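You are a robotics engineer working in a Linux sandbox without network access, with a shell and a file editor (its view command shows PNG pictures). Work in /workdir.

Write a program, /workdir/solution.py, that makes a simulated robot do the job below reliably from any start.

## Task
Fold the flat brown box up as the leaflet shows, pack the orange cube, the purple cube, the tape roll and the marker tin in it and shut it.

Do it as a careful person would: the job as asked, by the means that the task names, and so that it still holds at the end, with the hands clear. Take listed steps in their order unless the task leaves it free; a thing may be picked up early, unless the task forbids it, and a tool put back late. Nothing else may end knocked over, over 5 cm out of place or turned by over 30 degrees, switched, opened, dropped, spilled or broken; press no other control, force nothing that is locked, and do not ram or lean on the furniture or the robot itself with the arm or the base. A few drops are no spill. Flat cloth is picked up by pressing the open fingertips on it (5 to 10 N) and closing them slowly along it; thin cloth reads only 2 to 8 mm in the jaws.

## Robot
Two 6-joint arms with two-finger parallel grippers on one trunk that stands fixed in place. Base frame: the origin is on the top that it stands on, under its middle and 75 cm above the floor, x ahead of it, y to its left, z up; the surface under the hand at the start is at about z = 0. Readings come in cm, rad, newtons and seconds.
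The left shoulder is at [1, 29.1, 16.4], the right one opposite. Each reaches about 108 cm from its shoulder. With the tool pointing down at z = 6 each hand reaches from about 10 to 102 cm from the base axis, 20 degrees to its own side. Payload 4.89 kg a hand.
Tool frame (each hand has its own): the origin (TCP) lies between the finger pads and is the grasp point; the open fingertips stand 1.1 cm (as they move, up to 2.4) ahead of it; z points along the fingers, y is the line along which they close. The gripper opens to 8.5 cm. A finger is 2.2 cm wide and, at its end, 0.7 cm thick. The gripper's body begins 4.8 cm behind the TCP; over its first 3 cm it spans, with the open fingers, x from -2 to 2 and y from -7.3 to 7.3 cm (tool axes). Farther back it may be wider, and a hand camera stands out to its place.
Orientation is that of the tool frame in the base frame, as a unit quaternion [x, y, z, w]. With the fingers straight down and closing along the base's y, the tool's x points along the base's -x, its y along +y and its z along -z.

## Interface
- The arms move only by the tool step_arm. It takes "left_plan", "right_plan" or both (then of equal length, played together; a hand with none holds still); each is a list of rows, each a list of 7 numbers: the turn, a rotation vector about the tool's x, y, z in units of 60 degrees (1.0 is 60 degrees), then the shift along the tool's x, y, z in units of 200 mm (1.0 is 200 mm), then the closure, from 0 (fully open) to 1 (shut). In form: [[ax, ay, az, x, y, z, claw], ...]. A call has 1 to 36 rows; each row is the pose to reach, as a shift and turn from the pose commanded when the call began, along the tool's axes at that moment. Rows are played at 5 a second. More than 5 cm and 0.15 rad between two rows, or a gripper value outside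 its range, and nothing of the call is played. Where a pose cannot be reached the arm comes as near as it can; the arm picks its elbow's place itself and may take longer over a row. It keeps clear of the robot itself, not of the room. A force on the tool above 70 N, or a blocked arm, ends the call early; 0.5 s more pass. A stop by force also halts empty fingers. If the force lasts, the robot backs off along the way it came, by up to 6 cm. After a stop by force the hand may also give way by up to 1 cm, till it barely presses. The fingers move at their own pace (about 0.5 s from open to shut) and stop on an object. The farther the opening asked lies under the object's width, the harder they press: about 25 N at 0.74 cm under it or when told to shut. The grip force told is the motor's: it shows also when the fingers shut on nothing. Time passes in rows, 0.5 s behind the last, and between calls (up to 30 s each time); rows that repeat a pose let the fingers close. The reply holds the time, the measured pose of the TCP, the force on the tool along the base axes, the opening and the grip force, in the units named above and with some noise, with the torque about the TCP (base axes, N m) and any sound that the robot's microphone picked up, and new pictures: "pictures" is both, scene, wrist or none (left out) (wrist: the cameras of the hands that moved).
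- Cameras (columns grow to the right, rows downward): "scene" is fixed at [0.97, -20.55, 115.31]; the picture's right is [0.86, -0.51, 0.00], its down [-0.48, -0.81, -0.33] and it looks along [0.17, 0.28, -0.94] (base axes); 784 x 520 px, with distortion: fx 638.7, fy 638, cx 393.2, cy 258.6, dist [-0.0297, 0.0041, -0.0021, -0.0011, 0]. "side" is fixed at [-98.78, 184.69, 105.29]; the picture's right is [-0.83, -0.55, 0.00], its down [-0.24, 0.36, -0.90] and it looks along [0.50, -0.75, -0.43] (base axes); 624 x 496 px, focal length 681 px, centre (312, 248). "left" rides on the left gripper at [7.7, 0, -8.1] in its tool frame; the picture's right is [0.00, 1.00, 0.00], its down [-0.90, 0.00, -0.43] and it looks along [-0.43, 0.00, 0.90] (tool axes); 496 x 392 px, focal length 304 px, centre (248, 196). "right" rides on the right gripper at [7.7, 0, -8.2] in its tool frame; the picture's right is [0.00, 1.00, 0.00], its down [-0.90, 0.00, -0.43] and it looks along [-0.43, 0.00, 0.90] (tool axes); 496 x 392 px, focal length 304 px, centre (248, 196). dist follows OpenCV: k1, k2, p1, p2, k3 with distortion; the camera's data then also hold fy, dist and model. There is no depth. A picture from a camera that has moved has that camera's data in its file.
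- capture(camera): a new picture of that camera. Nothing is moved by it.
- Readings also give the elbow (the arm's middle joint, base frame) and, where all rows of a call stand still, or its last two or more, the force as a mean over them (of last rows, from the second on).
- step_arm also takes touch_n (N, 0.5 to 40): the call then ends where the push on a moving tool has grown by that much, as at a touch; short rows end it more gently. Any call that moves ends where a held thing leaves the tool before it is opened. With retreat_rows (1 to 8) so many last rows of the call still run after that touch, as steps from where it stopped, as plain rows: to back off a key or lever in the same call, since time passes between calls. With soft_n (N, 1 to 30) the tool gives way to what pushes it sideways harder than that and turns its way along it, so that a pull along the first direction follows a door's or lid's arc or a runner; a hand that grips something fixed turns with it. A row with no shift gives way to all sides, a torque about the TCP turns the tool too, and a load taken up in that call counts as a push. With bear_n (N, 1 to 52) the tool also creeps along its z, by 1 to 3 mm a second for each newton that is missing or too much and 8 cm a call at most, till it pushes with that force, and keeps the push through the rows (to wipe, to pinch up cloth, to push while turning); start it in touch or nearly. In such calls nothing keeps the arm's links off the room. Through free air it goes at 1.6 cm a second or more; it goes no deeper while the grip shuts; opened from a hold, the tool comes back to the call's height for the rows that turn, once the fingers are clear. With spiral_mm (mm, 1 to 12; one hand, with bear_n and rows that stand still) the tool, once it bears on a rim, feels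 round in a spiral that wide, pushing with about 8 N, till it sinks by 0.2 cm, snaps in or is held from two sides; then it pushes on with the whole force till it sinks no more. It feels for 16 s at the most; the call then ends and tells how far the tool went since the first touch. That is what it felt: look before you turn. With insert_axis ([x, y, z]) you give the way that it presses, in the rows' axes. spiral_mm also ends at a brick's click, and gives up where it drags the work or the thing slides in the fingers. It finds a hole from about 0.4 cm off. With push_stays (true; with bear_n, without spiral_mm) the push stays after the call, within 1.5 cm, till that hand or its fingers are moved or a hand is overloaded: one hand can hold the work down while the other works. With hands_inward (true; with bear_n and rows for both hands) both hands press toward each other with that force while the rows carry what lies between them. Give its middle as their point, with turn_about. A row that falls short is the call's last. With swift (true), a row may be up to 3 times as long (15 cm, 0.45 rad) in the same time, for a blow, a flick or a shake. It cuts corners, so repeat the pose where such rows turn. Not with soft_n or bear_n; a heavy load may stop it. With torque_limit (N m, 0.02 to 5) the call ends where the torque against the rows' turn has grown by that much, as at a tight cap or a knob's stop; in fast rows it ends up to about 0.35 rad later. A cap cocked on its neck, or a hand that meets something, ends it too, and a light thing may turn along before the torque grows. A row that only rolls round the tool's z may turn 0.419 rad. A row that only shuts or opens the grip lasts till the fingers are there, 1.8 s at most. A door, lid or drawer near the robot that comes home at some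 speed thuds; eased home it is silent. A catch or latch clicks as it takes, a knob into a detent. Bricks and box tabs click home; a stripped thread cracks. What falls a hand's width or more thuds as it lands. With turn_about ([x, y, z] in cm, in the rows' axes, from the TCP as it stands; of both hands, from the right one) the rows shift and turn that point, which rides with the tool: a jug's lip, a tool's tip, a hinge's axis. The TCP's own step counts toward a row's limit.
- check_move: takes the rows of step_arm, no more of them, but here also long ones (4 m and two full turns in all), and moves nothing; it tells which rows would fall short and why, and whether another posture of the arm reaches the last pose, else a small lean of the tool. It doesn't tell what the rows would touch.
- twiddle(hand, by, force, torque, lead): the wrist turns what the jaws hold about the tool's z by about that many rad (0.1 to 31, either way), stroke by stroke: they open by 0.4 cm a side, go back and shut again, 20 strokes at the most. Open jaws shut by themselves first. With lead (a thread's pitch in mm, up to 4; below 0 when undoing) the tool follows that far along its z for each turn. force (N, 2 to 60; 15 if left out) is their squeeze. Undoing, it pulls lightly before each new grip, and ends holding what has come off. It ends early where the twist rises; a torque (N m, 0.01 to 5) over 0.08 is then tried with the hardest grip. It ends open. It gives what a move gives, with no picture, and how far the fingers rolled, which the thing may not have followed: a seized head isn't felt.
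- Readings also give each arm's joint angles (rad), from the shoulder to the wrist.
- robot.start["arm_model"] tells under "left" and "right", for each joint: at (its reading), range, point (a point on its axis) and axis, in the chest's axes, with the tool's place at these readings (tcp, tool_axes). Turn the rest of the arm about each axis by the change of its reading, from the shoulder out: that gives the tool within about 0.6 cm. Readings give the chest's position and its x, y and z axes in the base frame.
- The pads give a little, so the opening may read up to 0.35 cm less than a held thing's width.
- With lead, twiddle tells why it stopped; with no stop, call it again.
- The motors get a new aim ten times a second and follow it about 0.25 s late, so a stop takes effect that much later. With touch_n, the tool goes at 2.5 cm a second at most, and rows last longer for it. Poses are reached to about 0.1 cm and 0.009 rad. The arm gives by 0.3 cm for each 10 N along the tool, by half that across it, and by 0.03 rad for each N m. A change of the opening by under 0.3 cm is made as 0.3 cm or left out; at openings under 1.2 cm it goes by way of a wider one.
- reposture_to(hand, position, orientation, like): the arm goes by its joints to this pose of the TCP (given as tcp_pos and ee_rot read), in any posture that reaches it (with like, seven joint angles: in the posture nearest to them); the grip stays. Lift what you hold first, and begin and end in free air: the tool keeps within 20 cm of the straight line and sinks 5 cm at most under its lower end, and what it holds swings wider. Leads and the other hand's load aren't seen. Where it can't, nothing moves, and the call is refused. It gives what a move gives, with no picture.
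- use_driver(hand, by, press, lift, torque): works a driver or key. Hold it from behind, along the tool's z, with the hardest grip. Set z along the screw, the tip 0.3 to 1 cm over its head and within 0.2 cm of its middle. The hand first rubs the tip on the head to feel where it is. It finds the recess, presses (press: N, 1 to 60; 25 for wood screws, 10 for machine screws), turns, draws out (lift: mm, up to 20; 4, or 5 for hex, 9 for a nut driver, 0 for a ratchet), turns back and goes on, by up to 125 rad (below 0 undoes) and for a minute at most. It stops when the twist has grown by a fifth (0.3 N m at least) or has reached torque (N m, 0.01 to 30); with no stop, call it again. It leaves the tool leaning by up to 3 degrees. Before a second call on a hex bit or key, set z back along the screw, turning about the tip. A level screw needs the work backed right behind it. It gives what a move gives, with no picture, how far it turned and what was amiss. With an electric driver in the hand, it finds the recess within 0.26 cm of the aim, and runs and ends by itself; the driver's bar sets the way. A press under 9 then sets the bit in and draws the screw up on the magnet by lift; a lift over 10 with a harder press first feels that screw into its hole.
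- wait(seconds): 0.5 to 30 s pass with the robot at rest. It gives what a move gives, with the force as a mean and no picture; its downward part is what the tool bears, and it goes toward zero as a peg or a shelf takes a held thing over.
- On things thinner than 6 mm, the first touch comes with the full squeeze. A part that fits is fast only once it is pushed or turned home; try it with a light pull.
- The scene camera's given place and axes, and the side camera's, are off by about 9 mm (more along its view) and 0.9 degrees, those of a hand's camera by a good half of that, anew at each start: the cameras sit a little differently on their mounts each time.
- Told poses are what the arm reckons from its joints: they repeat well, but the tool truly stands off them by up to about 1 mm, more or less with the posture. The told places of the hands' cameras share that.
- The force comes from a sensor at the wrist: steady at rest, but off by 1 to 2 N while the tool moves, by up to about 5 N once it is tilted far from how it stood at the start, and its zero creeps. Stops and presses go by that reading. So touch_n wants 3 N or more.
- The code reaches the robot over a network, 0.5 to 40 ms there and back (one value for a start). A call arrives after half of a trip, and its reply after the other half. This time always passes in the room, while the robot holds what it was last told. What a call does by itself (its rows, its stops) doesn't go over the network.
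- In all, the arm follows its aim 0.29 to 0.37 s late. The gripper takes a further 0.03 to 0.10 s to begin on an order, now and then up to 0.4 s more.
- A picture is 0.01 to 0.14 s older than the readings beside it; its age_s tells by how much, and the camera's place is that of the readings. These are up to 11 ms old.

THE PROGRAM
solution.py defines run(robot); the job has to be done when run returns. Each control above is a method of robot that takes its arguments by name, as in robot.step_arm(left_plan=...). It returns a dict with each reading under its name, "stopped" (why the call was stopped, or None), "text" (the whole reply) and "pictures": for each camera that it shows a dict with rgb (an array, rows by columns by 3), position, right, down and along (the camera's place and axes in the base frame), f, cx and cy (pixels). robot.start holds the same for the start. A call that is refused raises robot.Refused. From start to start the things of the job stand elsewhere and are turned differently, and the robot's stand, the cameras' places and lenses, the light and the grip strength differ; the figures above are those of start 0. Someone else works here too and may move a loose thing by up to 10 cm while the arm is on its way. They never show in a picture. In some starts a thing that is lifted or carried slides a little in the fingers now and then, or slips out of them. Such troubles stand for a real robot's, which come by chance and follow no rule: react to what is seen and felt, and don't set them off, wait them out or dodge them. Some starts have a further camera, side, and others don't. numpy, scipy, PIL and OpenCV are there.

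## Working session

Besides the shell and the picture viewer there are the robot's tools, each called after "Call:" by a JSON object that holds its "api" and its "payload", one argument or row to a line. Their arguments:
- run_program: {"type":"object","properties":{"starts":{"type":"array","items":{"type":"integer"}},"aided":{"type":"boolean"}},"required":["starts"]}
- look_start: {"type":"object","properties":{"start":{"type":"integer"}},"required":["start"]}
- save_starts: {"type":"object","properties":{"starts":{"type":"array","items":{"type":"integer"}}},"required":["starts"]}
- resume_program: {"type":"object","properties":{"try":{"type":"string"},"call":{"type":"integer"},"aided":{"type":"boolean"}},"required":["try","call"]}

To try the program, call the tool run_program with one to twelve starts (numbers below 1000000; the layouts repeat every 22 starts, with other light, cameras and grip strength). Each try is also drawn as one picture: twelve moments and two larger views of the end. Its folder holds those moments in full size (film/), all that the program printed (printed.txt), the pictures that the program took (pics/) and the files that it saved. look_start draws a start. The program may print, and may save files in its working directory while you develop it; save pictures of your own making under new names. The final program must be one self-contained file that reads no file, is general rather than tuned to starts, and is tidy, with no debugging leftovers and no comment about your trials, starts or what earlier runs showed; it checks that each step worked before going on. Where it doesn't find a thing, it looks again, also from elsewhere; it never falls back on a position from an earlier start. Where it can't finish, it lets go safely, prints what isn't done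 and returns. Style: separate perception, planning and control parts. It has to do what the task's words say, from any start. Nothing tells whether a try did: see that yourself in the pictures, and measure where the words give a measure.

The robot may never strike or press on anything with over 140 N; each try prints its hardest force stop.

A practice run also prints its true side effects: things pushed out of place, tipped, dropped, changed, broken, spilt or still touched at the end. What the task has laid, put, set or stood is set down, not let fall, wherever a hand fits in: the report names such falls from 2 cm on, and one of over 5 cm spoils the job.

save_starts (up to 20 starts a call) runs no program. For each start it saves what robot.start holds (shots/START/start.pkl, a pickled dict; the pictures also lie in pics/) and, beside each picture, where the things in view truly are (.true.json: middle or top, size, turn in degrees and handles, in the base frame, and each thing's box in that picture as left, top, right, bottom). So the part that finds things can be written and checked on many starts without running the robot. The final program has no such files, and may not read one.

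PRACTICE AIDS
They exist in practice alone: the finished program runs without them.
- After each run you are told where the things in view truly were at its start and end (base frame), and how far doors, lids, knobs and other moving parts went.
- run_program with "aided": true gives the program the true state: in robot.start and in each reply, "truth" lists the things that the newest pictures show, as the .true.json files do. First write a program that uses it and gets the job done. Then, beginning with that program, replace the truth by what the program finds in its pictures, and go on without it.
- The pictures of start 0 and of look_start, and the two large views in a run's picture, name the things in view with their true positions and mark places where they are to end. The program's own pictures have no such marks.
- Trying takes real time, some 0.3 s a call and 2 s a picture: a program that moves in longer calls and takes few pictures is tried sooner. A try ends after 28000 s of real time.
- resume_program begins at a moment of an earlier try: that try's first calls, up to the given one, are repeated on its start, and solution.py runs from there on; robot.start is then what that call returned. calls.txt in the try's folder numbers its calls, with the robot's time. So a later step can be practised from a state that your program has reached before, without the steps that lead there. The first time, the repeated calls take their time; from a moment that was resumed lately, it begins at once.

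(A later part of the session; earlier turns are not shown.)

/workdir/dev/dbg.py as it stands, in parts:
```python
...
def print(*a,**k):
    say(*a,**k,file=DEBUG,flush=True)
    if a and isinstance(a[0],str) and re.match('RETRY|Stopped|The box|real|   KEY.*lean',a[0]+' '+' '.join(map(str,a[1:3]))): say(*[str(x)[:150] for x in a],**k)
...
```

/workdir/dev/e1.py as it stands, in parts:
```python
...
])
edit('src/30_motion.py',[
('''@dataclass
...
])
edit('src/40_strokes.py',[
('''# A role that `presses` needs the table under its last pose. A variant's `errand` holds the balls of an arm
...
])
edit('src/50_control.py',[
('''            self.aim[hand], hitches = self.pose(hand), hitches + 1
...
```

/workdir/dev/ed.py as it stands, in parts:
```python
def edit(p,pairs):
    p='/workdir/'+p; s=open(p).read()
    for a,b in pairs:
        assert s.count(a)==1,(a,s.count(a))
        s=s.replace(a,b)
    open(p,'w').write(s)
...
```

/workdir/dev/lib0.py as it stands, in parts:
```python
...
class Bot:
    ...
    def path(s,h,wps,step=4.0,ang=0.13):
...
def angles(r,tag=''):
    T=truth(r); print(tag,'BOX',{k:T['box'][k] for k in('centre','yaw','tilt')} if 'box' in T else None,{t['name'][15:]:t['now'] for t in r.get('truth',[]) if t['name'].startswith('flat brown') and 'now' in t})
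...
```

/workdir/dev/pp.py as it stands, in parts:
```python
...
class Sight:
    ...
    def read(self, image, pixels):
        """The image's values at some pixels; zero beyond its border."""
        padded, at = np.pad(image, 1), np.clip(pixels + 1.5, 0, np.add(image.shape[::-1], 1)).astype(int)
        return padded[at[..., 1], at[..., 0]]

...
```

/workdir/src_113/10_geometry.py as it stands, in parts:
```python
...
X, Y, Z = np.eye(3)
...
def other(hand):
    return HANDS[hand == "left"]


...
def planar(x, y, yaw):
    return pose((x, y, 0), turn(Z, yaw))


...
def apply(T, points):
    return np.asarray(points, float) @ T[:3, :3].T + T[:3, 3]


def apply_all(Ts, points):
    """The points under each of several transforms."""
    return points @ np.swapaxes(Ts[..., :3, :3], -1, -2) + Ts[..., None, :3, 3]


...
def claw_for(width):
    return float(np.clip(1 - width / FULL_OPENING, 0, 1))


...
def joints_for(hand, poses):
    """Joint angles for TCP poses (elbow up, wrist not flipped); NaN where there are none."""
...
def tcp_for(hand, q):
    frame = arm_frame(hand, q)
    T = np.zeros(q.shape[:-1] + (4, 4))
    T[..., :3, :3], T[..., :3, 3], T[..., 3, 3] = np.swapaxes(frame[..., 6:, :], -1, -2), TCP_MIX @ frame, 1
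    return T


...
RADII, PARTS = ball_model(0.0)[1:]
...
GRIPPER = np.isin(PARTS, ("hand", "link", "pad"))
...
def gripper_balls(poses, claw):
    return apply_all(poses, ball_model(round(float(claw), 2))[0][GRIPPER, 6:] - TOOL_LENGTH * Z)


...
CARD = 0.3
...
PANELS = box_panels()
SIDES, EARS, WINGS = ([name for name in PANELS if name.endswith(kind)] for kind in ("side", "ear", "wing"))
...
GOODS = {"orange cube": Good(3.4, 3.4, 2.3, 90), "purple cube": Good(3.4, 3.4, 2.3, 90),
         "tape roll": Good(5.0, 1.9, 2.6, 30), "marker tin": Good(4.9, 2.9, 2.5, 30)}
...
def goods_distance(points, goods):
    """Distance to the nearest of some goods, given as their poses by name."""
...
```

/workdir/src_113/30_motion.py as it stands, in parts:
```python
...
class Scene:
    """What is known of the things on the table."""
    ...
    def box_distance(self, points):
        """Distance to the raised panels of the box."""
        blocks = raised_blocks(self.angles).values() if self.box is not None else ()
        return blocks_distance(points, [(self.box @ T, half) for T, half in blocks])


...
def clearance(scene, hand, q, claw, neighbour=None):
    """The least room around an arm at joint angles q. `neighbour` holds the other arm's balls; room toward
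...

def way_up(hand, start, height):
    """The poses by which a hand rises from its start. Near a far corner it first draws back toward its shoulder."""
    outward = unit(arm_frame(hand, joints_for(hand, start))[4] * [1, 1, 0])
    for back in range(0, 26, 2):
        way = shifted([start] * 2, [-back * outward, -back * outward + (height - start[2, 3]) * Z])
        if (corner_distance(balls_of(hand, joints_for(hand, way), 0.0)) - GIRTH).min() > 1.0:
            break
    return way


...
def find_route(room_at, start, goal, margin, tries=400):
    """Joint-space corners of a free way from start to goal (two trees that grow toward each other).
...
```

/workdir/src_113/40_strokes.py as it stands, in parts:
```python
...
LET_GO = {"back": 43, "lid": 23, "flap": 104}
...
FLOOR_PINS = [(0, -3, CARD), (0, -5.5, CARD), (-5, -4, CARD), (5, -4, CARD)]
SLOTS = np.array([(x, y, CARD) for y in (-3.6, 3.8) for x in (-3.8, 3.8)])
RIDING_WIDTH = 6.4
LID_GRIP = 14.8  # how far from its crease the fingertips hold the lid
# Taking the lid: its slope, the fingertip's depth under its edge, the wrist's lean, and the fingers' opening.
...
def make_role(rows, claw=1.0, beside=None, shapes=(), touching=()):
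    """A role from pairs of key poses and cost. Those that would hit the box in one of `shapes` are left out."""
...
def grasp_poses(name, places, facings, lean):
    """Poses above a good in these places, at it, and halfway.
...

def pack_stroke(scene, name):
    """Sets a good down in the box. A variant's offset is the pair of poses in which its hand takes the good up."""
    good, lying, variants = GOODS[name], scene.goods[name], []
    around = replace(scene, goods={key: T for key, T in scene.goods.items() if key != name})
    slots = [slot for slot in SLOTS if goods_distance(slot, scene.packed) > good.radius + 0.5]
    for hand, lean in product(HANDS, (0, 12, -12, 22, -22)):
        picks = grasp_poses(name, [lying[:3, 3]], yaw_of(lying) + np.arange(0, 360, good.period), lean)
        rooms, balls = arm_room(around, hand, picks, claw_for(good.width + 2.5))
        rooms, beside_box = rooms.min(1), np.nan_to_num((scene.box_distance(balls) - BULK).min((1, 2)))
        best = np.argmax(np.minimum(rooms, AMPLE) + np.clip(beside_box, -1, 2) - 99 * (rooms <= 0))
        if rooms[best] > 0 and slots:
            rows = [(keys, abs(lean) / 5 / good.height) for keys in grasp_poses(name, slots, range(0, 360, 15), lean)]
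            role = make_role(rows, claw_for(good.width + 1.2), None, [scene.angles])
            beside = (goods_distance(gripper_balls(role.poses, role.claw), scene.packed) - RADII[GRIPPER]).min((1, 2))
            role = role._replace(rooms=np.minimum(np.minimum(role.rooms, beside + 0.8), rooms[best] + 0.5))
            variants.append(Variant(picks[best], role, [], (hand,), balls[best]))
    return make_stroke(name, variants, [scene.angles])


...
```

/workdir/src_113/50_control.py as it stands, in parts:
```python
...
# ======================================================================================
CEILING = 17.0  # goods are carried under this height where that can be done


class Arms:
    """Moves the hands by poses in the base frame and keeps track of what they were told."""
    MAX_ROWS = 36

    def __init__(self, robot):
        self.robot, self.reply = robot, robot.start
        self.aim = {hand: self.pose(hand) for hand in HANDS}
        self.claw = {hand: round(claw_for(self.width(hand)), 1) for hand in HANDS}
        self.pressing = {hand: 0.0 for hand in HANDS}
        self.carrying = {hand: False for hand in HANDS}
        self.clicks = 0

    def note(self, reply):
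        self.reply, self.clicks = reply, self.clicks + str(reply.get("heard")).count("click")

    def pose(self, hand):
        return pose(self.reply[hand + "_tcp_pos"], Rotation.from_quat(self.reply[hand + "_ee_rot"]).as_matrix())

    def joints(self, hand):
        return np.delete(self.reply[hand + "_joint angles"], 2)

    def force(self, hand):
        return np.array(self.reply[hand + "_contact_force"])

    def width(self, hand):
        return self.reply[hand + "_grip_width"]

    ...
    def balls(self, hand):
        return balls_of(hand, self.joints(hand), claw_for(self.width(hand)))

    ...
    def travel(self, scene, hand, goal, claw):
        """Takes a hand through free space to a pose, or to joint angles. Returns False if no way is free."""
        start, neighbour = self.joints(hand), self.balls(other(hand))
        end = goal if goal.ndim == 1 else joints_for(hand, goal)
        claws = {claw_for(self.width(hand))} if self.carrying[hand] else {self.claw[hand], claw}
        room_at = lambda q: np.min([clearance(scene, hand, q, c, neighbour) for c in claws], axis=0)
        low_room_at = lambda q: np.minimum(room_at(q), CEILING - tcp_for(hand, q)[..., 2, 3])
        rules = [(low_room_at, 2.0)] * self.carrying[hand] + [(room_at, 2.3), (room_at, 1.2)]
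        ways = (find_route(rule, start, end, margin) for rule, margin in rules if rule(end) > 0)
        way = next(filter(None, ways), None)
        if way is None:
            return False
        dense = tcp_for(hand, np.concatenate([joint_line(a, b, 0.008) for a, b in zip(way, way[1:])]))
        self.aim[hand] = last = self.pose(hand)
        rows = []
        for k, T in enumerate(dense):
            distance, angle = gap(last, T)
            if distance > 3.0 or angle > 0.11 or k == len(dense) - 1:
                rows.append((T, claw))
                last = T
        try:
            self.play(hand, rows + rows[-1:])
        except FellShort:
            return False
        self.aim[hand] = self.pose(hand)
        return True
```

View /workdir/view/out.png

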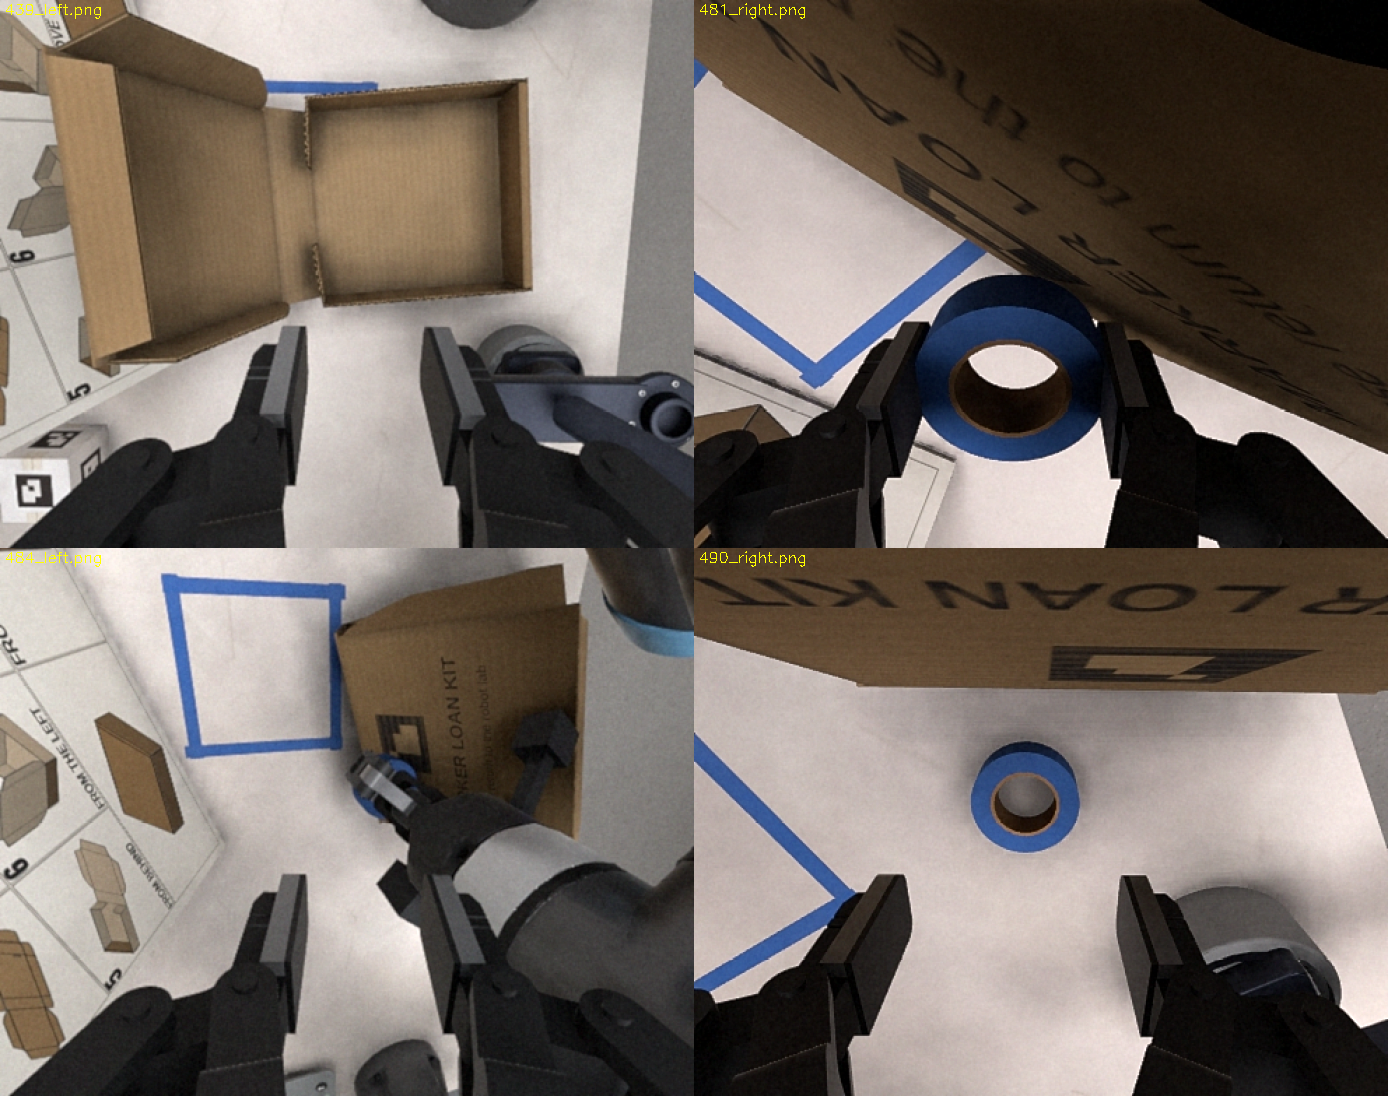

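View /workdir/runs/113_start117/film/09_1070s.png

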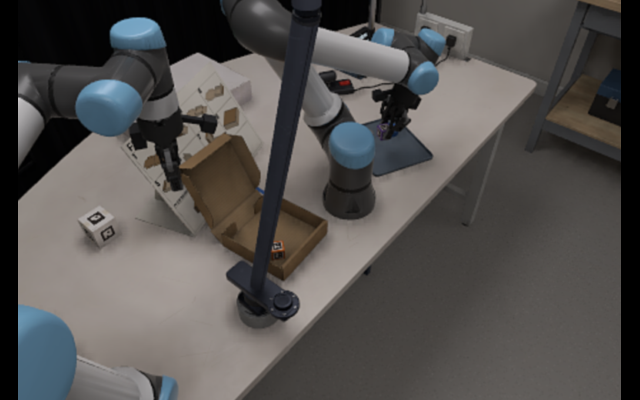

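```bash
cd /workdir; python3 - <<'E'
import sys; sys.path.insert(0,'dev')
from ed import edit
edit('src/30_motion.py',[('''def way_up(hand, start, height):''','''def hand_clearance(scene, hand, q, claw, loaded):
    """The least room between the box and a gripper, with the good that it may be `loaded` with."""
    T = tcp_for(hand, q)
    room = (scene.box_distance(gripper_balls(T, claw)) - RADII[GRIPPER]).min(-1)
    return np.minimum(room, scene.box_distance(apply_all(T, 1.5 * Z[None]))[..., 0] - 3.0) if loaded else room


def way_up(hand, start, height):''')])
edit('src/50_control.py',[('''        """Takes a hand through free space to a pose, or to joint angles. Returns False if no way is free."""
        start, neighbour = self.joints(hand), self.balls(other(hand))
        end = goal if goal.ndim == 1 else joints_for(hand, goal)
        claws = {claw_for(self.width(hand))} if self.carrying[hand] else {self.claw[hand], claw}
        room_at = lambda q: np.min([clearance(scene, hand, q, c, neighbour) for c in claws], axis=0)
        low_room_at = lambda q: np.minimum(room_at(q), CEILING - tcp_for(hand, q)[..., 2, 3])
        rules = [(low_room_at, 2.0)] * self.carrying[hand] + [(room_at, 2.3), (room_at, 1.2)]
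        ways = (find_route(rule, start, end, margin) for rule, margin in rules if rule(end) > 0)
        way = next(filter(None, ways), None)
        if way is None:
''','''        """Takes a hand through free space to a pose, or to joint angles. Returns False if no way is free."""
        start, end = self.joints(hand), goal if goal.ndim == 1 else joints_for(hand, goal)
        claws = {claw_for(self.width(hand))} if self.carrying[hand] else {self.claw[hand], claw}
        way = plan_route(scene, hand, start, end, claws, self.carrying[hand], self.balls(other(hand)))
        if way is None:
'''),('''CEILING = 17.0  # goods are carried under this height where that can be done


''','')])
s=open('src/30_motion.py').read()
s=s.rstrip('\n')+'''


CEILING = 17.0  # goods are carried under this height where that can be done
# What a route should keep, best first: the ceiling, the arm's room, and the hand's room toward the box.
# A hand that brushes the lid drags the box along, so its room is the last to be given up.
CARRYING_MARGINS = [(CEILING, 2.0, 2.0), (CEILING, 1.5, 2.0), (99, 2.3, 3.0), (99, 1.5, 3.0)]
MARGINS = [(99, 2.3, 2.3), (99, 1.7, 2.3), (99, 1.2, 2.3), (99, 1.2, 1.2)]


def plan_route(scene, hand, start, goal, claws, loaded, neighbour):
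    """The corners of the safest free way that is found between two sets of joint angles; None if there is none."""
    def room_at(ceiling, share, q):
        rooms = [clearance(scene, hand, q, claw, neighbour) for claw in claws]
        if loaded or share < 1:
            rooms += [share * hand_clearance(scene, hand, q, claw, loaded) for claw in claws]
        return np.minimum(np.min(rooms, 0), ceiling - tcp_for(hand, q)[..., 2, 3])

    for ceiling, margin, hand_margin in CARRYING_MARGINS * loaded + MARGINS:
        rule = partial(room_at, ceiling, margin / hand_margin)
        way = find_route(rule, start, goal, margin) if rule(goal) > 0 else None
        if way:
            return way
    return None


'''
open('src/30_motion.py','w').write(s)
edit('src/40_strokes.py',[('''def pack_stroke(scene, name):''','''def setting_role(scene, name, spots, lean):
    """Setting a good down at one of some spots in the box."""
    good = GOODS[name]
    rows = [(keys, abs(lean) / 5 / good.height) for keys in grasp_poses(name, spots, range(0, 360, 15), lean)]
    role = make_role(rows, claw_for(good.width + 1.2), None, [scene.angles])
    beside = (goods_distance(gripper_balls(role.poses, role.claw), scene.packed) - RADII[GRIPPER]).min((1, 2))
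    return role._replace(rooms=np.minimum(role.rooms, beside + 0.8))


def free_spots(scene, name):
    """The free slots. If goods that lie astray crowd them all, the roomiest spots of the whole floor."""
    free = lambda spots: [spot for spot in spots if goods_distance(spot, scene.packed) > GOODS[name].radius + 0.5]
    room = lambda spot: setting_role(scene, name, [spot], 0).rooms.max(initial=-9.0)
    if any(room(slot) > 1.0 for slot in free(SLOTS)):
        return free(SLOTS)
    return sorted(free([*SLOTS, *SPARE_SPOTS]), key=room, reverse=True)[:4]


def pack_stroke(scene, name):'''),
('''    slots = [slot for slot in SLOTS if goods_distance(slot, scene.packed) > good.radius + 0.5]
''','''    spots = free_spots(scene, name)
'''),
('''        if rooms[best] > 0 and slots:
            rows = [(keys, abs(lean) / 5 / good.height) for keys in grasp_poses(name, slots, range(0, 360, 15), lean)]
            role = make_role(rows, claw_for(good.width + 1.2), None, [scene.angles])
            beside = (goods_distance(gripper_balls(role.poses, role.claw), scene.packed) - RADII[GRIPPER]).min((1, 2))
            role = role._replace(rooms=np.minimum(np.minimum(role.rooms, beside + 0.8), rooms[best] + 0.5))
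''','''        if rooms[best] > 0 and spots:
            role = setting_role(scene, name, spots, lean)
            role = role._replace(rooms=np.minimum(role.rooms, rooms[best] + 0.5))
'''),
('''for x in (-3.8, 3.8)])
RIDING''','''for x in (-3.8, 3.8)])
SPARE_SPOTS = np.array([(x, y, CARD) for y in np.arange(-5.0, 6.1) for x in np.arange(-6.0, 6.1)])
RIDING''')])
E
bash dev/mk.sh; python3 dev/und.py dev/pp.py; grep -n "def apply_all" -A4 src/10_geometry.py; head -c 600 src/50_control.py; head -8 src/40_strokes.py | cut -c1-80
cat > /tmp/mc.py <<'E'
import sys; sys.path.insert(0,'/workdir/dev')
from pp import *
import time
rng=np.random.default_rng(1); A={**dict.fromkeys(PANELS,0.),**{n:84 for n in SIDES+EARS},'front':90,'rim':90,'inner':90,**LET_GO,'right wing':71,'left wing':88}
res=[]; t=time.time()
for k in range(45):
    sc=Scene(np.eye(4),A); drop=k%3; out=[]
    for i,n in enumerate(GOODS):
        if i==drop:
            while True:
                p=np.array([*rng.uniform(-6.5,6.5,2),CARD])
                if k==0: p[:2]=-5.6,-.56
                if goods_distance(p,sc.packed)>GOODS[n].radius-.3: break
            sc.packed[n]=planar(*p[:2],0); out.append(f'drop({p[0]:.1f},{p[1]:.1f})'); continue
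        sp=free_spots(sc,n)
        if not sp: out.append('NONE'); break
        r=setting_role(sc,n,sp,0)
        if not len(r.rooms): out.append('NONE'); break
        b=np.minimum(r.rooms,3).argmax(); p=apply(r.poses[b,1],[0,0,1]); sc.packed[n]=planar(*p[:2],0); out.append(f'({p[0]:.0f},{p[1]:.0f}){r.rooms[b]:.1f}')
    print(*out)
print(time.time()-t)
E
(OMP_NUM_THREADS=1 timeout 250 python3 /tmp/mc.py > /tmp/mc.out 2>&1 &  OMP_NUM_THREADS=1 timeout 250 python3 /tmp/r117c.py 2>&1 | tail -70 | cut -c1-150; wait); cat /tmp/mc.out
```

```text
unused globals: ['panel', 'run']
63:def apply_all(Ts, points):
64-    """The points under each of several transforms."""
65-    return points @ np.swapaxes(Ts[..., :3, :3], -1, -2) + Ts[..., None, :3, 3]
66-
67-
# ======================================================================================
# Control
# ======================================================================================
class Arms:
    """Moves the hands by poses in the base frame and keeps track of what they were told."""
    MAX_ROWS = 36

    def __init__(self, robot):
        self.robot, self.reply = robot, robot.start
        self.aim = {hand: self.pose(hand) for hand in HANDS}
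        self.claw = {hand: round(claw_for(self.width(hand)), 1) for hand in HANDS}
        self.pressing = {hand: 0.0 for hand in HANDS}
       # ==============================================================================
# Planning: the strokes that fold the box, in the box's frame
# ==============================================================================
# A role is one hand's share in a stroke: alternative rows of key poses, each wi
# the box and its cost. A helper's `beside` names the worker's key poses that it
# A role that `presses` needs the table under its last pose. The arm's links hav
# or those that the role gives for each key pose. A variant's `errand` holds the
# elsewhere on the table, and that the box must leave room for.
orange cube right 2.177857052366694 2.177857052366694 [  7.9 -14.6  11.9] [  8.  -14.6  11.7] [  4.6 -71.   11.9] [  4.7 -71.   12. ]
  travel left 14 min box 13.3 t 0.2
  travel right 32 min box 4.9 t 5.1
  travel right 45 min box 4.9 t 14.2
   pattern orange cube 1.0
[-3.9 -2.8]
purple cube right 2.1839733123779297 0.8898556653191061 [  8.8 -21.7  12.1] [  8.7 -21.9  12.4] [  8.5 -62.9  12.2] [  8.3 -62.9  12.1]
  travel right 51 min box 2.6 t 6.9
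  travel right 31 min box 2.0 t 0.8
   pattern purple cube 1.0
[ 4.7 -3.2]
tape roll right 2.27546015495703 2.27546015495703 [ 15.3 -13.9  11.6] [ 15.2 -13.8  11.8] [ 14.2 -75.2  11.7] [ 14.2 -75.2  12. ]
  travel right 45 min box 2.8 t 6.9
      [ 0.8 -0.4  2.5  1.6  1.7 -0.2] [ 10.6 -21.8  11.9] [-0.2 -0.3 -0.9] [-0.5 -0.8  0.4] box 6.2 54 gripper 6.2
      [ 0.6 -0.4  2.5  1.7  1.7 -0.1] [ 14.4 -22.7  11.4] [-0.2 -0.3 -0.9] [-0.7 -0.6  0.4] box 5.0 54 gripper 5.0
      [ 0.4 -0.4  2.5  1.7  1.7 -0.1] [ 18.  -24.3  10.9] [-0.3 -0.3 -0.9] [-0.8 -0.5  0.4] box 4.1 54 gripper 4.1
      [ 0.5 -0.3  2.4  1.8  1.7  0.1] [ 20.7 -22.2  10.8] [-0.3 -0.2 -0.9] [-0.9 -0.3  0.3] box 2.8 49 gripper 2.8
      [ 0.7 -0.2  2.3  1.9  1.7  0.3] [ 20.1 -15.9  10.1] [-0.2 -0.3 -1. ] [-0.9 -0.3  0.3] box 3.1 48 gripper 3.1
      [ 0.8 -0.3  2.3  1.9  1.6  0.3] [ 18.5 -12.5  15.5] [-0.  -0.1 -1. ] [-0.9 -0.4  0.1] box 6.2 41 gripper 6.2
      [ 0.8 -0.4  2.3  1.9  1.6  0.4] [ 19.9 -10.7  21.4] [ 0.1  0.  -1. ] [-0.9 -0.4 -0.1] box 6.3 0 gripper 7.7
      [ 0.8 -0.6  2.2  2.   1.6  0.4] [21.4 -9.9 27.8] [ 0.3  0.2 -0.9] [-0.9 -0.4 -0.3] box 6.3 0 gripper 8.1
      [ 0.7 -0.6  2.2  2.1  1.6  0.4] [ 26.1 -11.9  29.5] [ 0.3  0.2 -0.9] [-0.9 -0.2 -0.4] box 6.3 0 gripper 7.0
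      [ 0.5 -0.6  2.3  2.1  1.6  0.3] [ 30.8 -15.6  28. ] [ 0.3  0.1 -0.9] [-0.9 -0.1 -0.3] box 5.1 54 gripper 5.1
      [ 0.3 -0.5  2.3  2.1  1.6  0.3] [ 34.8 -20.1  26.4] [ 0.3  0.  -0.9] [-0.9 -0.  -0.3] box 4.3 54 gripper 4.3
      [ 0.1 -0.5  2.3  2.1  1.6  0.2] [ 37.9 -25.1  24.9] [ 0.3 -0.  -1. ] [-1.   0.1 -0.3] box 4.3 48 gripper 4.3
      [-0.  -0.5  2.3  2.1  1.6  0.2] [ 40.1 -30.6  23.4] [ 0.2 -0.1 -1. ] [-0.9  0.2 -0.2] box 5.4 4 gripper 6.0
      [-0.2 -0.5  2.3  2.1  1.6  0.1] [ 41.3 -36.6  21.8] [ 0.2 -0.1 -1. ] [-0.9  0.3 -0.2] box 5.4 5 gripper 8.6
      [-0.4 -0.4  2.3  2.1  1.6  0.1] [ 41.4 -42.6  20.3] [ 0.1 -0.1 -1. ] [-0.9  0.4 -0.2] box 5.3 5 gripper 11.7
      [-0.5 -0.4  2.3  2.1  1.6  0. ] [ 40.5 -48.5  18.8] [ 0.1 -0.1 -1. ] [-0.8  0.5 -0.1] box 5.3 5 gripper 15.7
      [-0.7 -0.4  2.4  2.1  1.6 -0. ] [ 38.4 -54.3  17.2] [ 0.  -0.1 -1. ] [-0.8  0.6 -0.1] box 5.6 5 gripper 20.2
      [-0.9 -0.4  2.4  2.1  1.6 -0.1] [ 35.4 -59.5  15.7] [ 0.  -0.1 -1. ] [-0.7  0.7 -0.1] box 4.9 5 gripper 24.6
      [-1.1 -0.3  2.4  2.1  1.6 -0.1] [ 31.5 -63.9  14.2] [-0. -0. -1.] [-0.6  0.8 -0. ] box 5.3 5 gripper 28.8
      [-1.3 -0.3  2.4  2.1  1.6 -0.2] [ 26.6 -67.8  12.7] [-0.  0. -1.] [-0.4  0.9  0. ] box 6.3 0 gripper 32.8
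      [-1.5 -0.3  2.4  2.1  1.6 -0.2] [ 21.4 -71.   11.6] [-0.  0. -1.] [-0.3  1.   0. ] box 6.3 0 gripper 36.4
      [-1.7 -0.3  2.4  2.1  1.6 -0.2] [ 16.3 -74.2  11.9] [-0.  0. -1.] [-0.1  1.   0. ] box 6.3 0 gripper 39.6
      [-1.7 -0.3  2.4  2.1  1.6 -0.2] [ 14.2 -75.2  12. ] [-0. -0. -1.] [-0.1  1.  -0. ] box 6.3 0 gripper 40.2
  travel right 37 min box 4.5 t 14.6
      [-1.6 -0.3  2.4  2.1  1.6 -0.2] [ 16.9 -74.   11.6] [-0.  0. -1.] [-0.1  1.   0. ] box 6.3 0 gripper 39.3
      [-1.5 -0.3  2.4  2.1  1.6 -0.1] [ 22.3 -70.4  10.8] [-0.   0.1 -1. ] [-0.2  1.   0.1] box 6.3 0 gripper 35.4
      [-1.3 -0.3  2.4  2.1  1.6 -0. ] [ 26.8 -66.1  10. ] [-0.   0.1 -1. ] [-0.3  0.9  0.1] box 6.3 0 gripper 30.9
      [-1.1 -0.3  2.4  2.1  1.6  0. ] [ 30.8 -61.5  10.2] [-0.1  0.1 -1. ] [-0.4  0.9  0.1] box 5.2 5 gripper 26.4
      [-0.9 -0.3  2.4  2.1  1.6  0.1] [ 34.7 -56.9  11.5] [-0.1  0.  -1. ] [-0.6  0.8  0. ] box 4.9 5 gripper 21.9
      [-0.7 -0.3  2.4  2.1  1.6  0.1] [ 38.3 -52.1  13.5] [-0. -0. -1.] [-0.7  0.7 -0. ] box 5.5 5 gripper 17.6
      [-0.5 -0.3  2.4  2.1  1.6  0.2] [ 40.8 -46.7  15.5] [ 0. -0. -1.] [-0.8  0.6 -0.1] box 5.3 5 gripper 13.2
      [-0.3 -0.3  2.3  2.1  1.6  0.2] [ 42.3 -40.9  17.5] [ 0.1 -0.1 -1. ] [-0.8  0.5 -0.1] box 5.3 5 gripper 9.3
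      [-0.2 -0.4  2.3  2.1  1.6  0.3] [ 42.7 -34.9  19.5] [ 0.1 -0.  -1. ] [-0.9  0.4 -0.1] box 5.4 5 gripper 6.5
      [-0.  -0.4  2.3  2.1  1.6  0.3] [ 42.2 -29.3  21.6] [ 0.2 -0.  -1. ] [-0.9  0.3 -0.2] box 5.4 4 gripper 6.4
      [ 0.1 -0.4  2.2  2.1  1.6  0.4] [ 40.7 -23.6  23.7] [ 0.2  0.  -1. ] [-0.9  0.2 -0.2] box 5.1 54 gripper 5.1
      [ 0.3 -0.4  2.2  2.1  1.6  0.4] [ 38.2 -18.1  25.9] [ 0.3  0.1 -1. ] [-1.   0.1 -0.3] box 4.8 54 gripper 4.8
      [ 0.5 -0.4  2.2  2.1  1.6  0.5] [ 34.7 -12.9  28.2] [ 0.3  0.1 -0.9] [-1.   0.  -0.3] box 5.7 5 gripper 5.8
      [ 0.6 -0.4  2.2  2.1  1.6  0.5] [30.8 -8.8 30.3] [ 0.3  0.2 -0.9] [-0.9 -0.  -0.3] box 6.3 0 gripper 7.0
      [ 0.7 -0.4  2.2  2.1  1.6  0.5] [25.9 -6.1 30. ] [ 0.3  0.3 -0.9] [-0.9 -0.2 -0.3] box 6.3 0 gripper 7.0
      [ 0.7 -0.4  2.3  2.1  1.6  0.3] [23.3 -7.7 24.3] [ 0.2  0.2 -1. ] [-0.9 -0.4 -0.2] box 4.5 54 gripper 4.5
      [ 0.8 -0.4  2.4  2.1  1.6  0.2] [20.2 -9.8 19. ] [ 0.1  0.1 -1. ] [-0.8 -0.6 -0.2] box 5.8 54 gripper 5.8
      [ 0.8 -0.4  2.5  2.1  1.6 -0. ] [ 16.9 -12.4  14.1] [ 0.  0. -1.] [-0.7 -0.7 -0.1] box 6.3 0 gripper 7.0
      [ 0.8 -0.4  2.5  2.1  1.6 -0.1] [ 15.2 -13.8  11.8] [ 0. -0. -1.] [-0.6 -0.8  0. ] box 5.8 48 gripper 5.8
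left [ 1.  -0.5  1.7  1.2  1.6  2. ] [ 8.9 12.7 43.7]
drop(-5.6,-0.6) (4,4)3.2 (4,-4)2.0 (-2,6)2.2
(-4,4)3.2 drop(-2.4,-1.0) (4,4)3.0 (4,-4)2.0
(-4,4)3.2 (4,4)3.2 drop(4.3,-1.2) (-4,-4)2.0
drop(0.6,-6.1) (-4,4)3.2 (4,4)3.0 (-3,-2)2.5
(-4,4)3.2 drop(3.3,0.5) (-4,-4)2.0 (3,6)2.1
(-4,4)3.2 (4,4)3.2 drop(-4.8,-1.3) (4,-4)2.0
drop(-3.9,-3.1) (4,4)3.2 (-4,4)2.4 (4,-4)2.0
(-4,4)3.2 drop(3.3,-2.9) (4,4)2.4 (-4,-4)2.0
(-4,4)3.2 (4,4)3.2 drop(0.5,-2.9) (-5,-2)1.5
drop(-4.4,6.1) (4,4)3.2 (-4,-4)2.0 (4,-4)2.0
(-4,4)3.2 drop(0.2,-5.0) (4,4)3.0 (-6,-3)1.5
(-4,4)3.2 (4,4)3.2 drop(-0.5,-5.7) (4,-2)1.6
drop(1.8,4.6) (-4,-4)2.5 (-4,4)2.0 (4,-4)2.0
(-4,4)3.2 drop(1.2,-3.1) (4,4)3.0 (-5,-3)1.9
(-4,4)3.2 (4,4)3.2 drop(-4.0,-5.4) (4,-4)2.0
drop(4.6,4.7) (-4,4)3.2 (-4,-4)2.0 (4,-4)2.0
(-4,4)3.2 drop(4.9,-0.4) (-4,-4)2.0 (3,6)2.2
(-4,4)3.2 (4,4)3.2 drop(-2.9,-6.4) (4,-4)2.0
drop(1.9,2.9) (-4,4)2.9 (-4,-4)2.0 (4,-4)2.0
(-4,4)3.2 drop(4.4,-2.8) (4,4)2.3 (-4,-4)2.0
(-4,4)3.2 (4,4)3.2 drop(5.1,-1.0) (-4,-4)2.0
drop(1.2,-6.2) (-4,4)3.2 (4,4)3.0 (-4,-4)2.0
(-4,4)3.2 drop(2.3,5.4) (-4,-4)2.0 (4,-4)2.0
(-4,4)3.2 (4,4)3.2 drop(2.1,-3.3) (-4,-4)1.6
drop(3.5,-3.7) (-4,4)3.2 (4,4)2.4 (-4,-4)2.0
(-4,4)3.2 drop(4.3,-5.7) (4,4)3.0 (-4,-4)2.0
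(-4,4)3.2 (4,4)3.2 drop(4.2,-4.4) (-4,-4)2.0
drop(-1.6,-2.4) (4,4)3.2 (-4,4)2.4 (4,-4)2.0
(-4,4)3.2 drop(2.5,-4.2) (4,4)3.0 (-4,-4)2.0
(-4,4)3.2 (4,4)3.2 drop(-1.3,-6.4) (4,-4)2.0
drop(-3.1,-1.0) (4,4)3.2 (4,-4)2.0 (-3,6)2.5
(-4,4)3.2 drop(2.0,-0.9) (-4,-4)2.0 (3,6)2.5
(-4,4)3.2 (4,4)3.2 drop(4.0,-2.1) (-4,-4)2.0
drop(0.6,-3.9) (-4,4)3.2 (4,4)3.0 (-5,-3)1.8
(-4,4)3.2 drop(6.4,-3.3) (4,4)2.3 (-4,-4)2.0
(-4,4)3.2 (4,4)3.2 drop(-3.2,-5.5) (4,-4)2.0
drop(-3.1,3.4) (4,4)3.2 (-4,-4)2.0 (4,-4)2.0
(-4,4)3.2 drop(2.6,-4.8) (4,4)3.0 (-4,-4)2.0
(-4,4)3.2 (4,4)3.2 drop(-1.6,-1.0) (4,-4)2.0
drop(2.1,-0.6) (-4,4)3.2 (-4,-4)2.0 (3,6)2.5
(-4,4)3.2 drop(1.1,4.4) (-4,-4)2.0 (4,-4)2.0
(-4,4)3.2 (4,4)3.2 drop(2.9,-1.8) (-4,-4)2.0
drop(-0.7,-1.7) (4,4)3.2 (-4,4)2.9 (5,-3)1.9
(-4,4)3.2 drop(-5.1,-3.9) (4,4)3.0 (4,-4)2.0
(-4,4)3.2 (4,4)3.2 drop(-2.8,-2.4) (4,-4)2.0
1.4542934894561768
```

```bash
cd /workdir; python3 - <<'E'
import sys; sys.path.insert(0,'dev')
from ed import edit
edit('src/40_strokes.py',[('''for y in np.arange(-5.0, 6.1) for x in np.arange(-6.0, 6.1)])''','''for y in np.linspace(-4.5, 6.0, 11) for x in np.arange(-5.5, 5.6)])''')])
E
bash dev/mk.sh; python3 dev/und.py dev/pp.py; OMP_NUM_THREADS=1 python3 /tmp/mc.py | awk '{print $NF}' | sed -E 's/.*\)//' | sort -n | head -8 | tr '\n' ' '; (OMP_NUM_THREADS=1 timeout 170 python3 dev/kin.py body,lid,rest 7 & OMP_NUM_THREADS=1 timeout 170 python3 dev/kin.py body,lid,rest 1; wait); rm -rf src_114; cp -r src src_114; python3 dev/fin.py solution.py; python3 dev/und.py solution.py; python3 -m py_compile solution.py; cp solution.py final_114.py; diff final_113.py final_114.py
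```

```text
unused globals: ['panel', 'run']
1.3810184001922607 1.5 1.5 1.6 1.8 1.8 1.8 1.8 7 >(10,-11,30)~1.5 Rside:l3.0 >(19,16,75)~1.2 Lside:r2.7 RFE:l3.0 LFE:r2.4 >(17,6,100)~-0.1 RBE:l2.6 >(13,13,50)~0.8 LBE:l3.0 >(12,16,65)~2.8 inner:r3.0 roll:l2.4 >(30,15,85)~2.0 flap:l3.0 | slack=Lwing >(15,-9,-20)~1.1 Rwing:l2.2 Lwing:l1.8 tow(12,-15,-65)~0.6/5.7 Rwing:l1.9 | orange cube:r2.3 purple cube:r2.2 tape roll:r2.4 marker tin:r2.4 >(24,9,45)~1.0 shut:l1.4 | 95s
1 Rside:r1.8 >(16,18,25)~3.2 Lside:l2.7 RFE:r3.0 >(19,15,5)~1.9 RBE:l3.0 >(18,19,25)~1.9 LFE:r3.0 >(12,14,55)~1.8 LBE:l3.0 inner:r3.0 roll:l3.0 >(21,11,70)~2.1 flap:l3.0 | slack=Lwing >(6,15,75)~0.8 Rwing:l1.0 tow(19,22,125)~0.8/1.0 Lwing:l2.3 tow(17,14,-145)~1.4/1.8 Rwing:l2.4 | orange cube:r2.5 purple cube:l2.6 tape roll:l2.3 marker tin:l2.3 >(19,11,-175)~3.2 shut:r1.5 | 114s
2459 lines; longest 120
            print(f"Stopped, because {error}. Not done:", "; ".join(name for name, _ in steps[done:]))
    print("The box is folded, packed and shut.")
unused globals: ['panel', 'run']
745a746,752
> def hand_clearance(scene, hand, q, claw, loaded):
>     """The least room between the box and a gripper, with the good that it may be `loaded` with."""
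>     T = tcp_for(hand, q)
>     room = (scene.box_distance(gripper_balls(T, claw)) - RADII[GRIPPER]).min(-1)
>     return np.minimum(room, scene.box_distance(apply_all(T, 1.5 * Z[None]))[..., 0] - 3.0) if loaded else room
> 
> 
800a808,830
> CEILING = 17.0  # goods are carried under this height where that can be done
> # What a route should keep, best first: the ceiling, the arm's room, and the hand's room toward the box.
> # A hand that brushes the lid drags the box along, so its room is the last to be given up.
> CARRYING_MARGINS = [(CEILING, 2.0, 2.0), (CEILING, 1.5, 2.0), (99, 2.3, 3.0), (99, 1.5, 3.0)]
> MARGINS = [(99, 2.3, 2.3), (99, 1.7, 2.3), (99, 1.2, 2.3), (99, 1.2, 1.2)]
> 
> 
> def plan_route(scene, hand, start, goal, claws, loaded, neighbour):
>     """The corners of the safest free way that is found between two sets of joint angles; None if there is none."""
>     def room_at(ceiling, share, q):
>         rooms = [clearance(scene, hand, q, claw, neighbour) for claw in claws]
>         if loaded or share < 1:
>             rooms += [share * hand_clearance(scene, hand, q, claw, loaded) for claw in claws]
>         return np.minimum(np.min(rooms, 0), ceiling - tcp_for(hand, q)[..., 2, 3])
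> 
>     for ceiling, margin, hand_margin in CARRYING_MARGINS * loaded + MARGINS:
>         rule = partial(room_at, ceiling, margin / hand_margin)
>         way = find_route(rule, start, goal, margin) if rule(goal) > 0 else None
>         if way:
>             return way
>     return None
> 
> 
829a860
> SPARE_SPOTS = np.array([(x, y, CARD) for y in np.linspace(-4.5, 6.0, 11) for x in np.arange(-5.5, 5.6)])
1070a1102,1119
> def setting_role(scene, name, spots, lean):
>     """Setting a good down at one of some spots in the box."""
>     good = GOODS[name]
>     rows = [(keys, abs(lean) / 5 / good.height) for keys in grasp_poses(name, spots, range(0, 360, 15), lean)]
>     role = make_role(rows, claw_for(good.width + 1.2), None, [scene.angles])
>     beside = (goods_distance(gripper_balls(role.poses, role.claw), scene.packed) - RADII[GRIPPER]).min((1, 2))
>     return role._replace(rooms=np.minimum(role.rooms, beside + 0.8))
> 
> 
> def free_spots(scene, name):
>     """The free slots. If goods that lie astray crowd them all, the roomiest spots of the whole floor."""
>     free = lambda spots: [spot for spot in spots if goods_distance(spot, scene.packed) > GOODS[name].radius + 0.5]
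>     room = lambda spot: setting_role(scene, name, [spot], 0).rooms.max(initial=-9.0)
>     if any(room(slot) > 1.0 for slot in free(SLOTS)):
>         return free(SLOTS)
>     return sorted(free([*SLOTS, *SPARE_SPOTS]), key=room, reverse=True)[:4]
> 
> 
1075c1124
<     slots = [slot for slot in SLOTS if goods_distance(slot, scene.packed) > good.radius + 0.5]
---
>     spots = free_spots(scene, name)
1081,1085c1130,1132
<         if rooms[best] > 0 and slots:
<             rows = [(keys, abs(lean) / 5 / good.height) for keys in grasp_poses(name, slots, range(0, 360, 15), lean)]
<             role = make_role(rows, claw_for(good.width + 1.2), None, [scene.angles])
<             beside = (goods_distance(gripper_balls(role.poses, role.claw), scene.packed) - RADII[GRIPPER]).min((1, 2))
<             role = role._replace(rooms=np.minimum(np.minimum(role.rooms, beside + 0.8), rooms[best] + 0.5))
---
>         if rooms[best] > 0 and spots:
>             role = setting_role(scene, name, spots, lean)
>             role = role._replace(rooms=np.minimum(role.rooms, rooms[best] + 0.5))
1484,1486d1530
< CEILING = 17.0  # goods are carried under this height where that can be done
< 
< 
1613,1614c1657
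<         start, neighbour = self.joints(hand), self.balls(other(hand))
<         end = goal if goal.ndim == 1 else joints_for(hand, goal)
---
>         start, end = self.joints(hand), goal if goal.ndim == 1 else joints_for(hand, goal)
1616,1620c1659
<         room_at = lambda q: np.min([clearance(scene, hand, q, c, neighbour) for c in claws], axis=0)
<         low_room_at = lambda q: np.minimum(room_at(q), CEILING - tcp_for(hand, q)[..., 2, 3])
<         rules = [(low_room_at, 2.0)] * self.carrying[hand] + [(room_at, 2.3), (room_at, 1.2)]
<         ways = (find_route(rule, start, end, margin) for rule, margin in rules if rule(end) > 0)
<         way = next(filter(None, ways), None)
---
>         way = plan_route(scene, hand, start, end, claws, self.carrying[hand], self.balls(other(hand)))
```

```bash
cd /workdir; ls; cmp solution.py final_114.py && echo same; wc solution.py
```

```text
__pycache__
dev
feas
final_113.py
final_114.py
old
pics
runs
shots
solution.py
src
src_093
src_106
src_107
src_109
src_110
src_111
src_112
src_113
src_114
src_pre111
start0
view
same
  2458  16320 132227 solution.py
```

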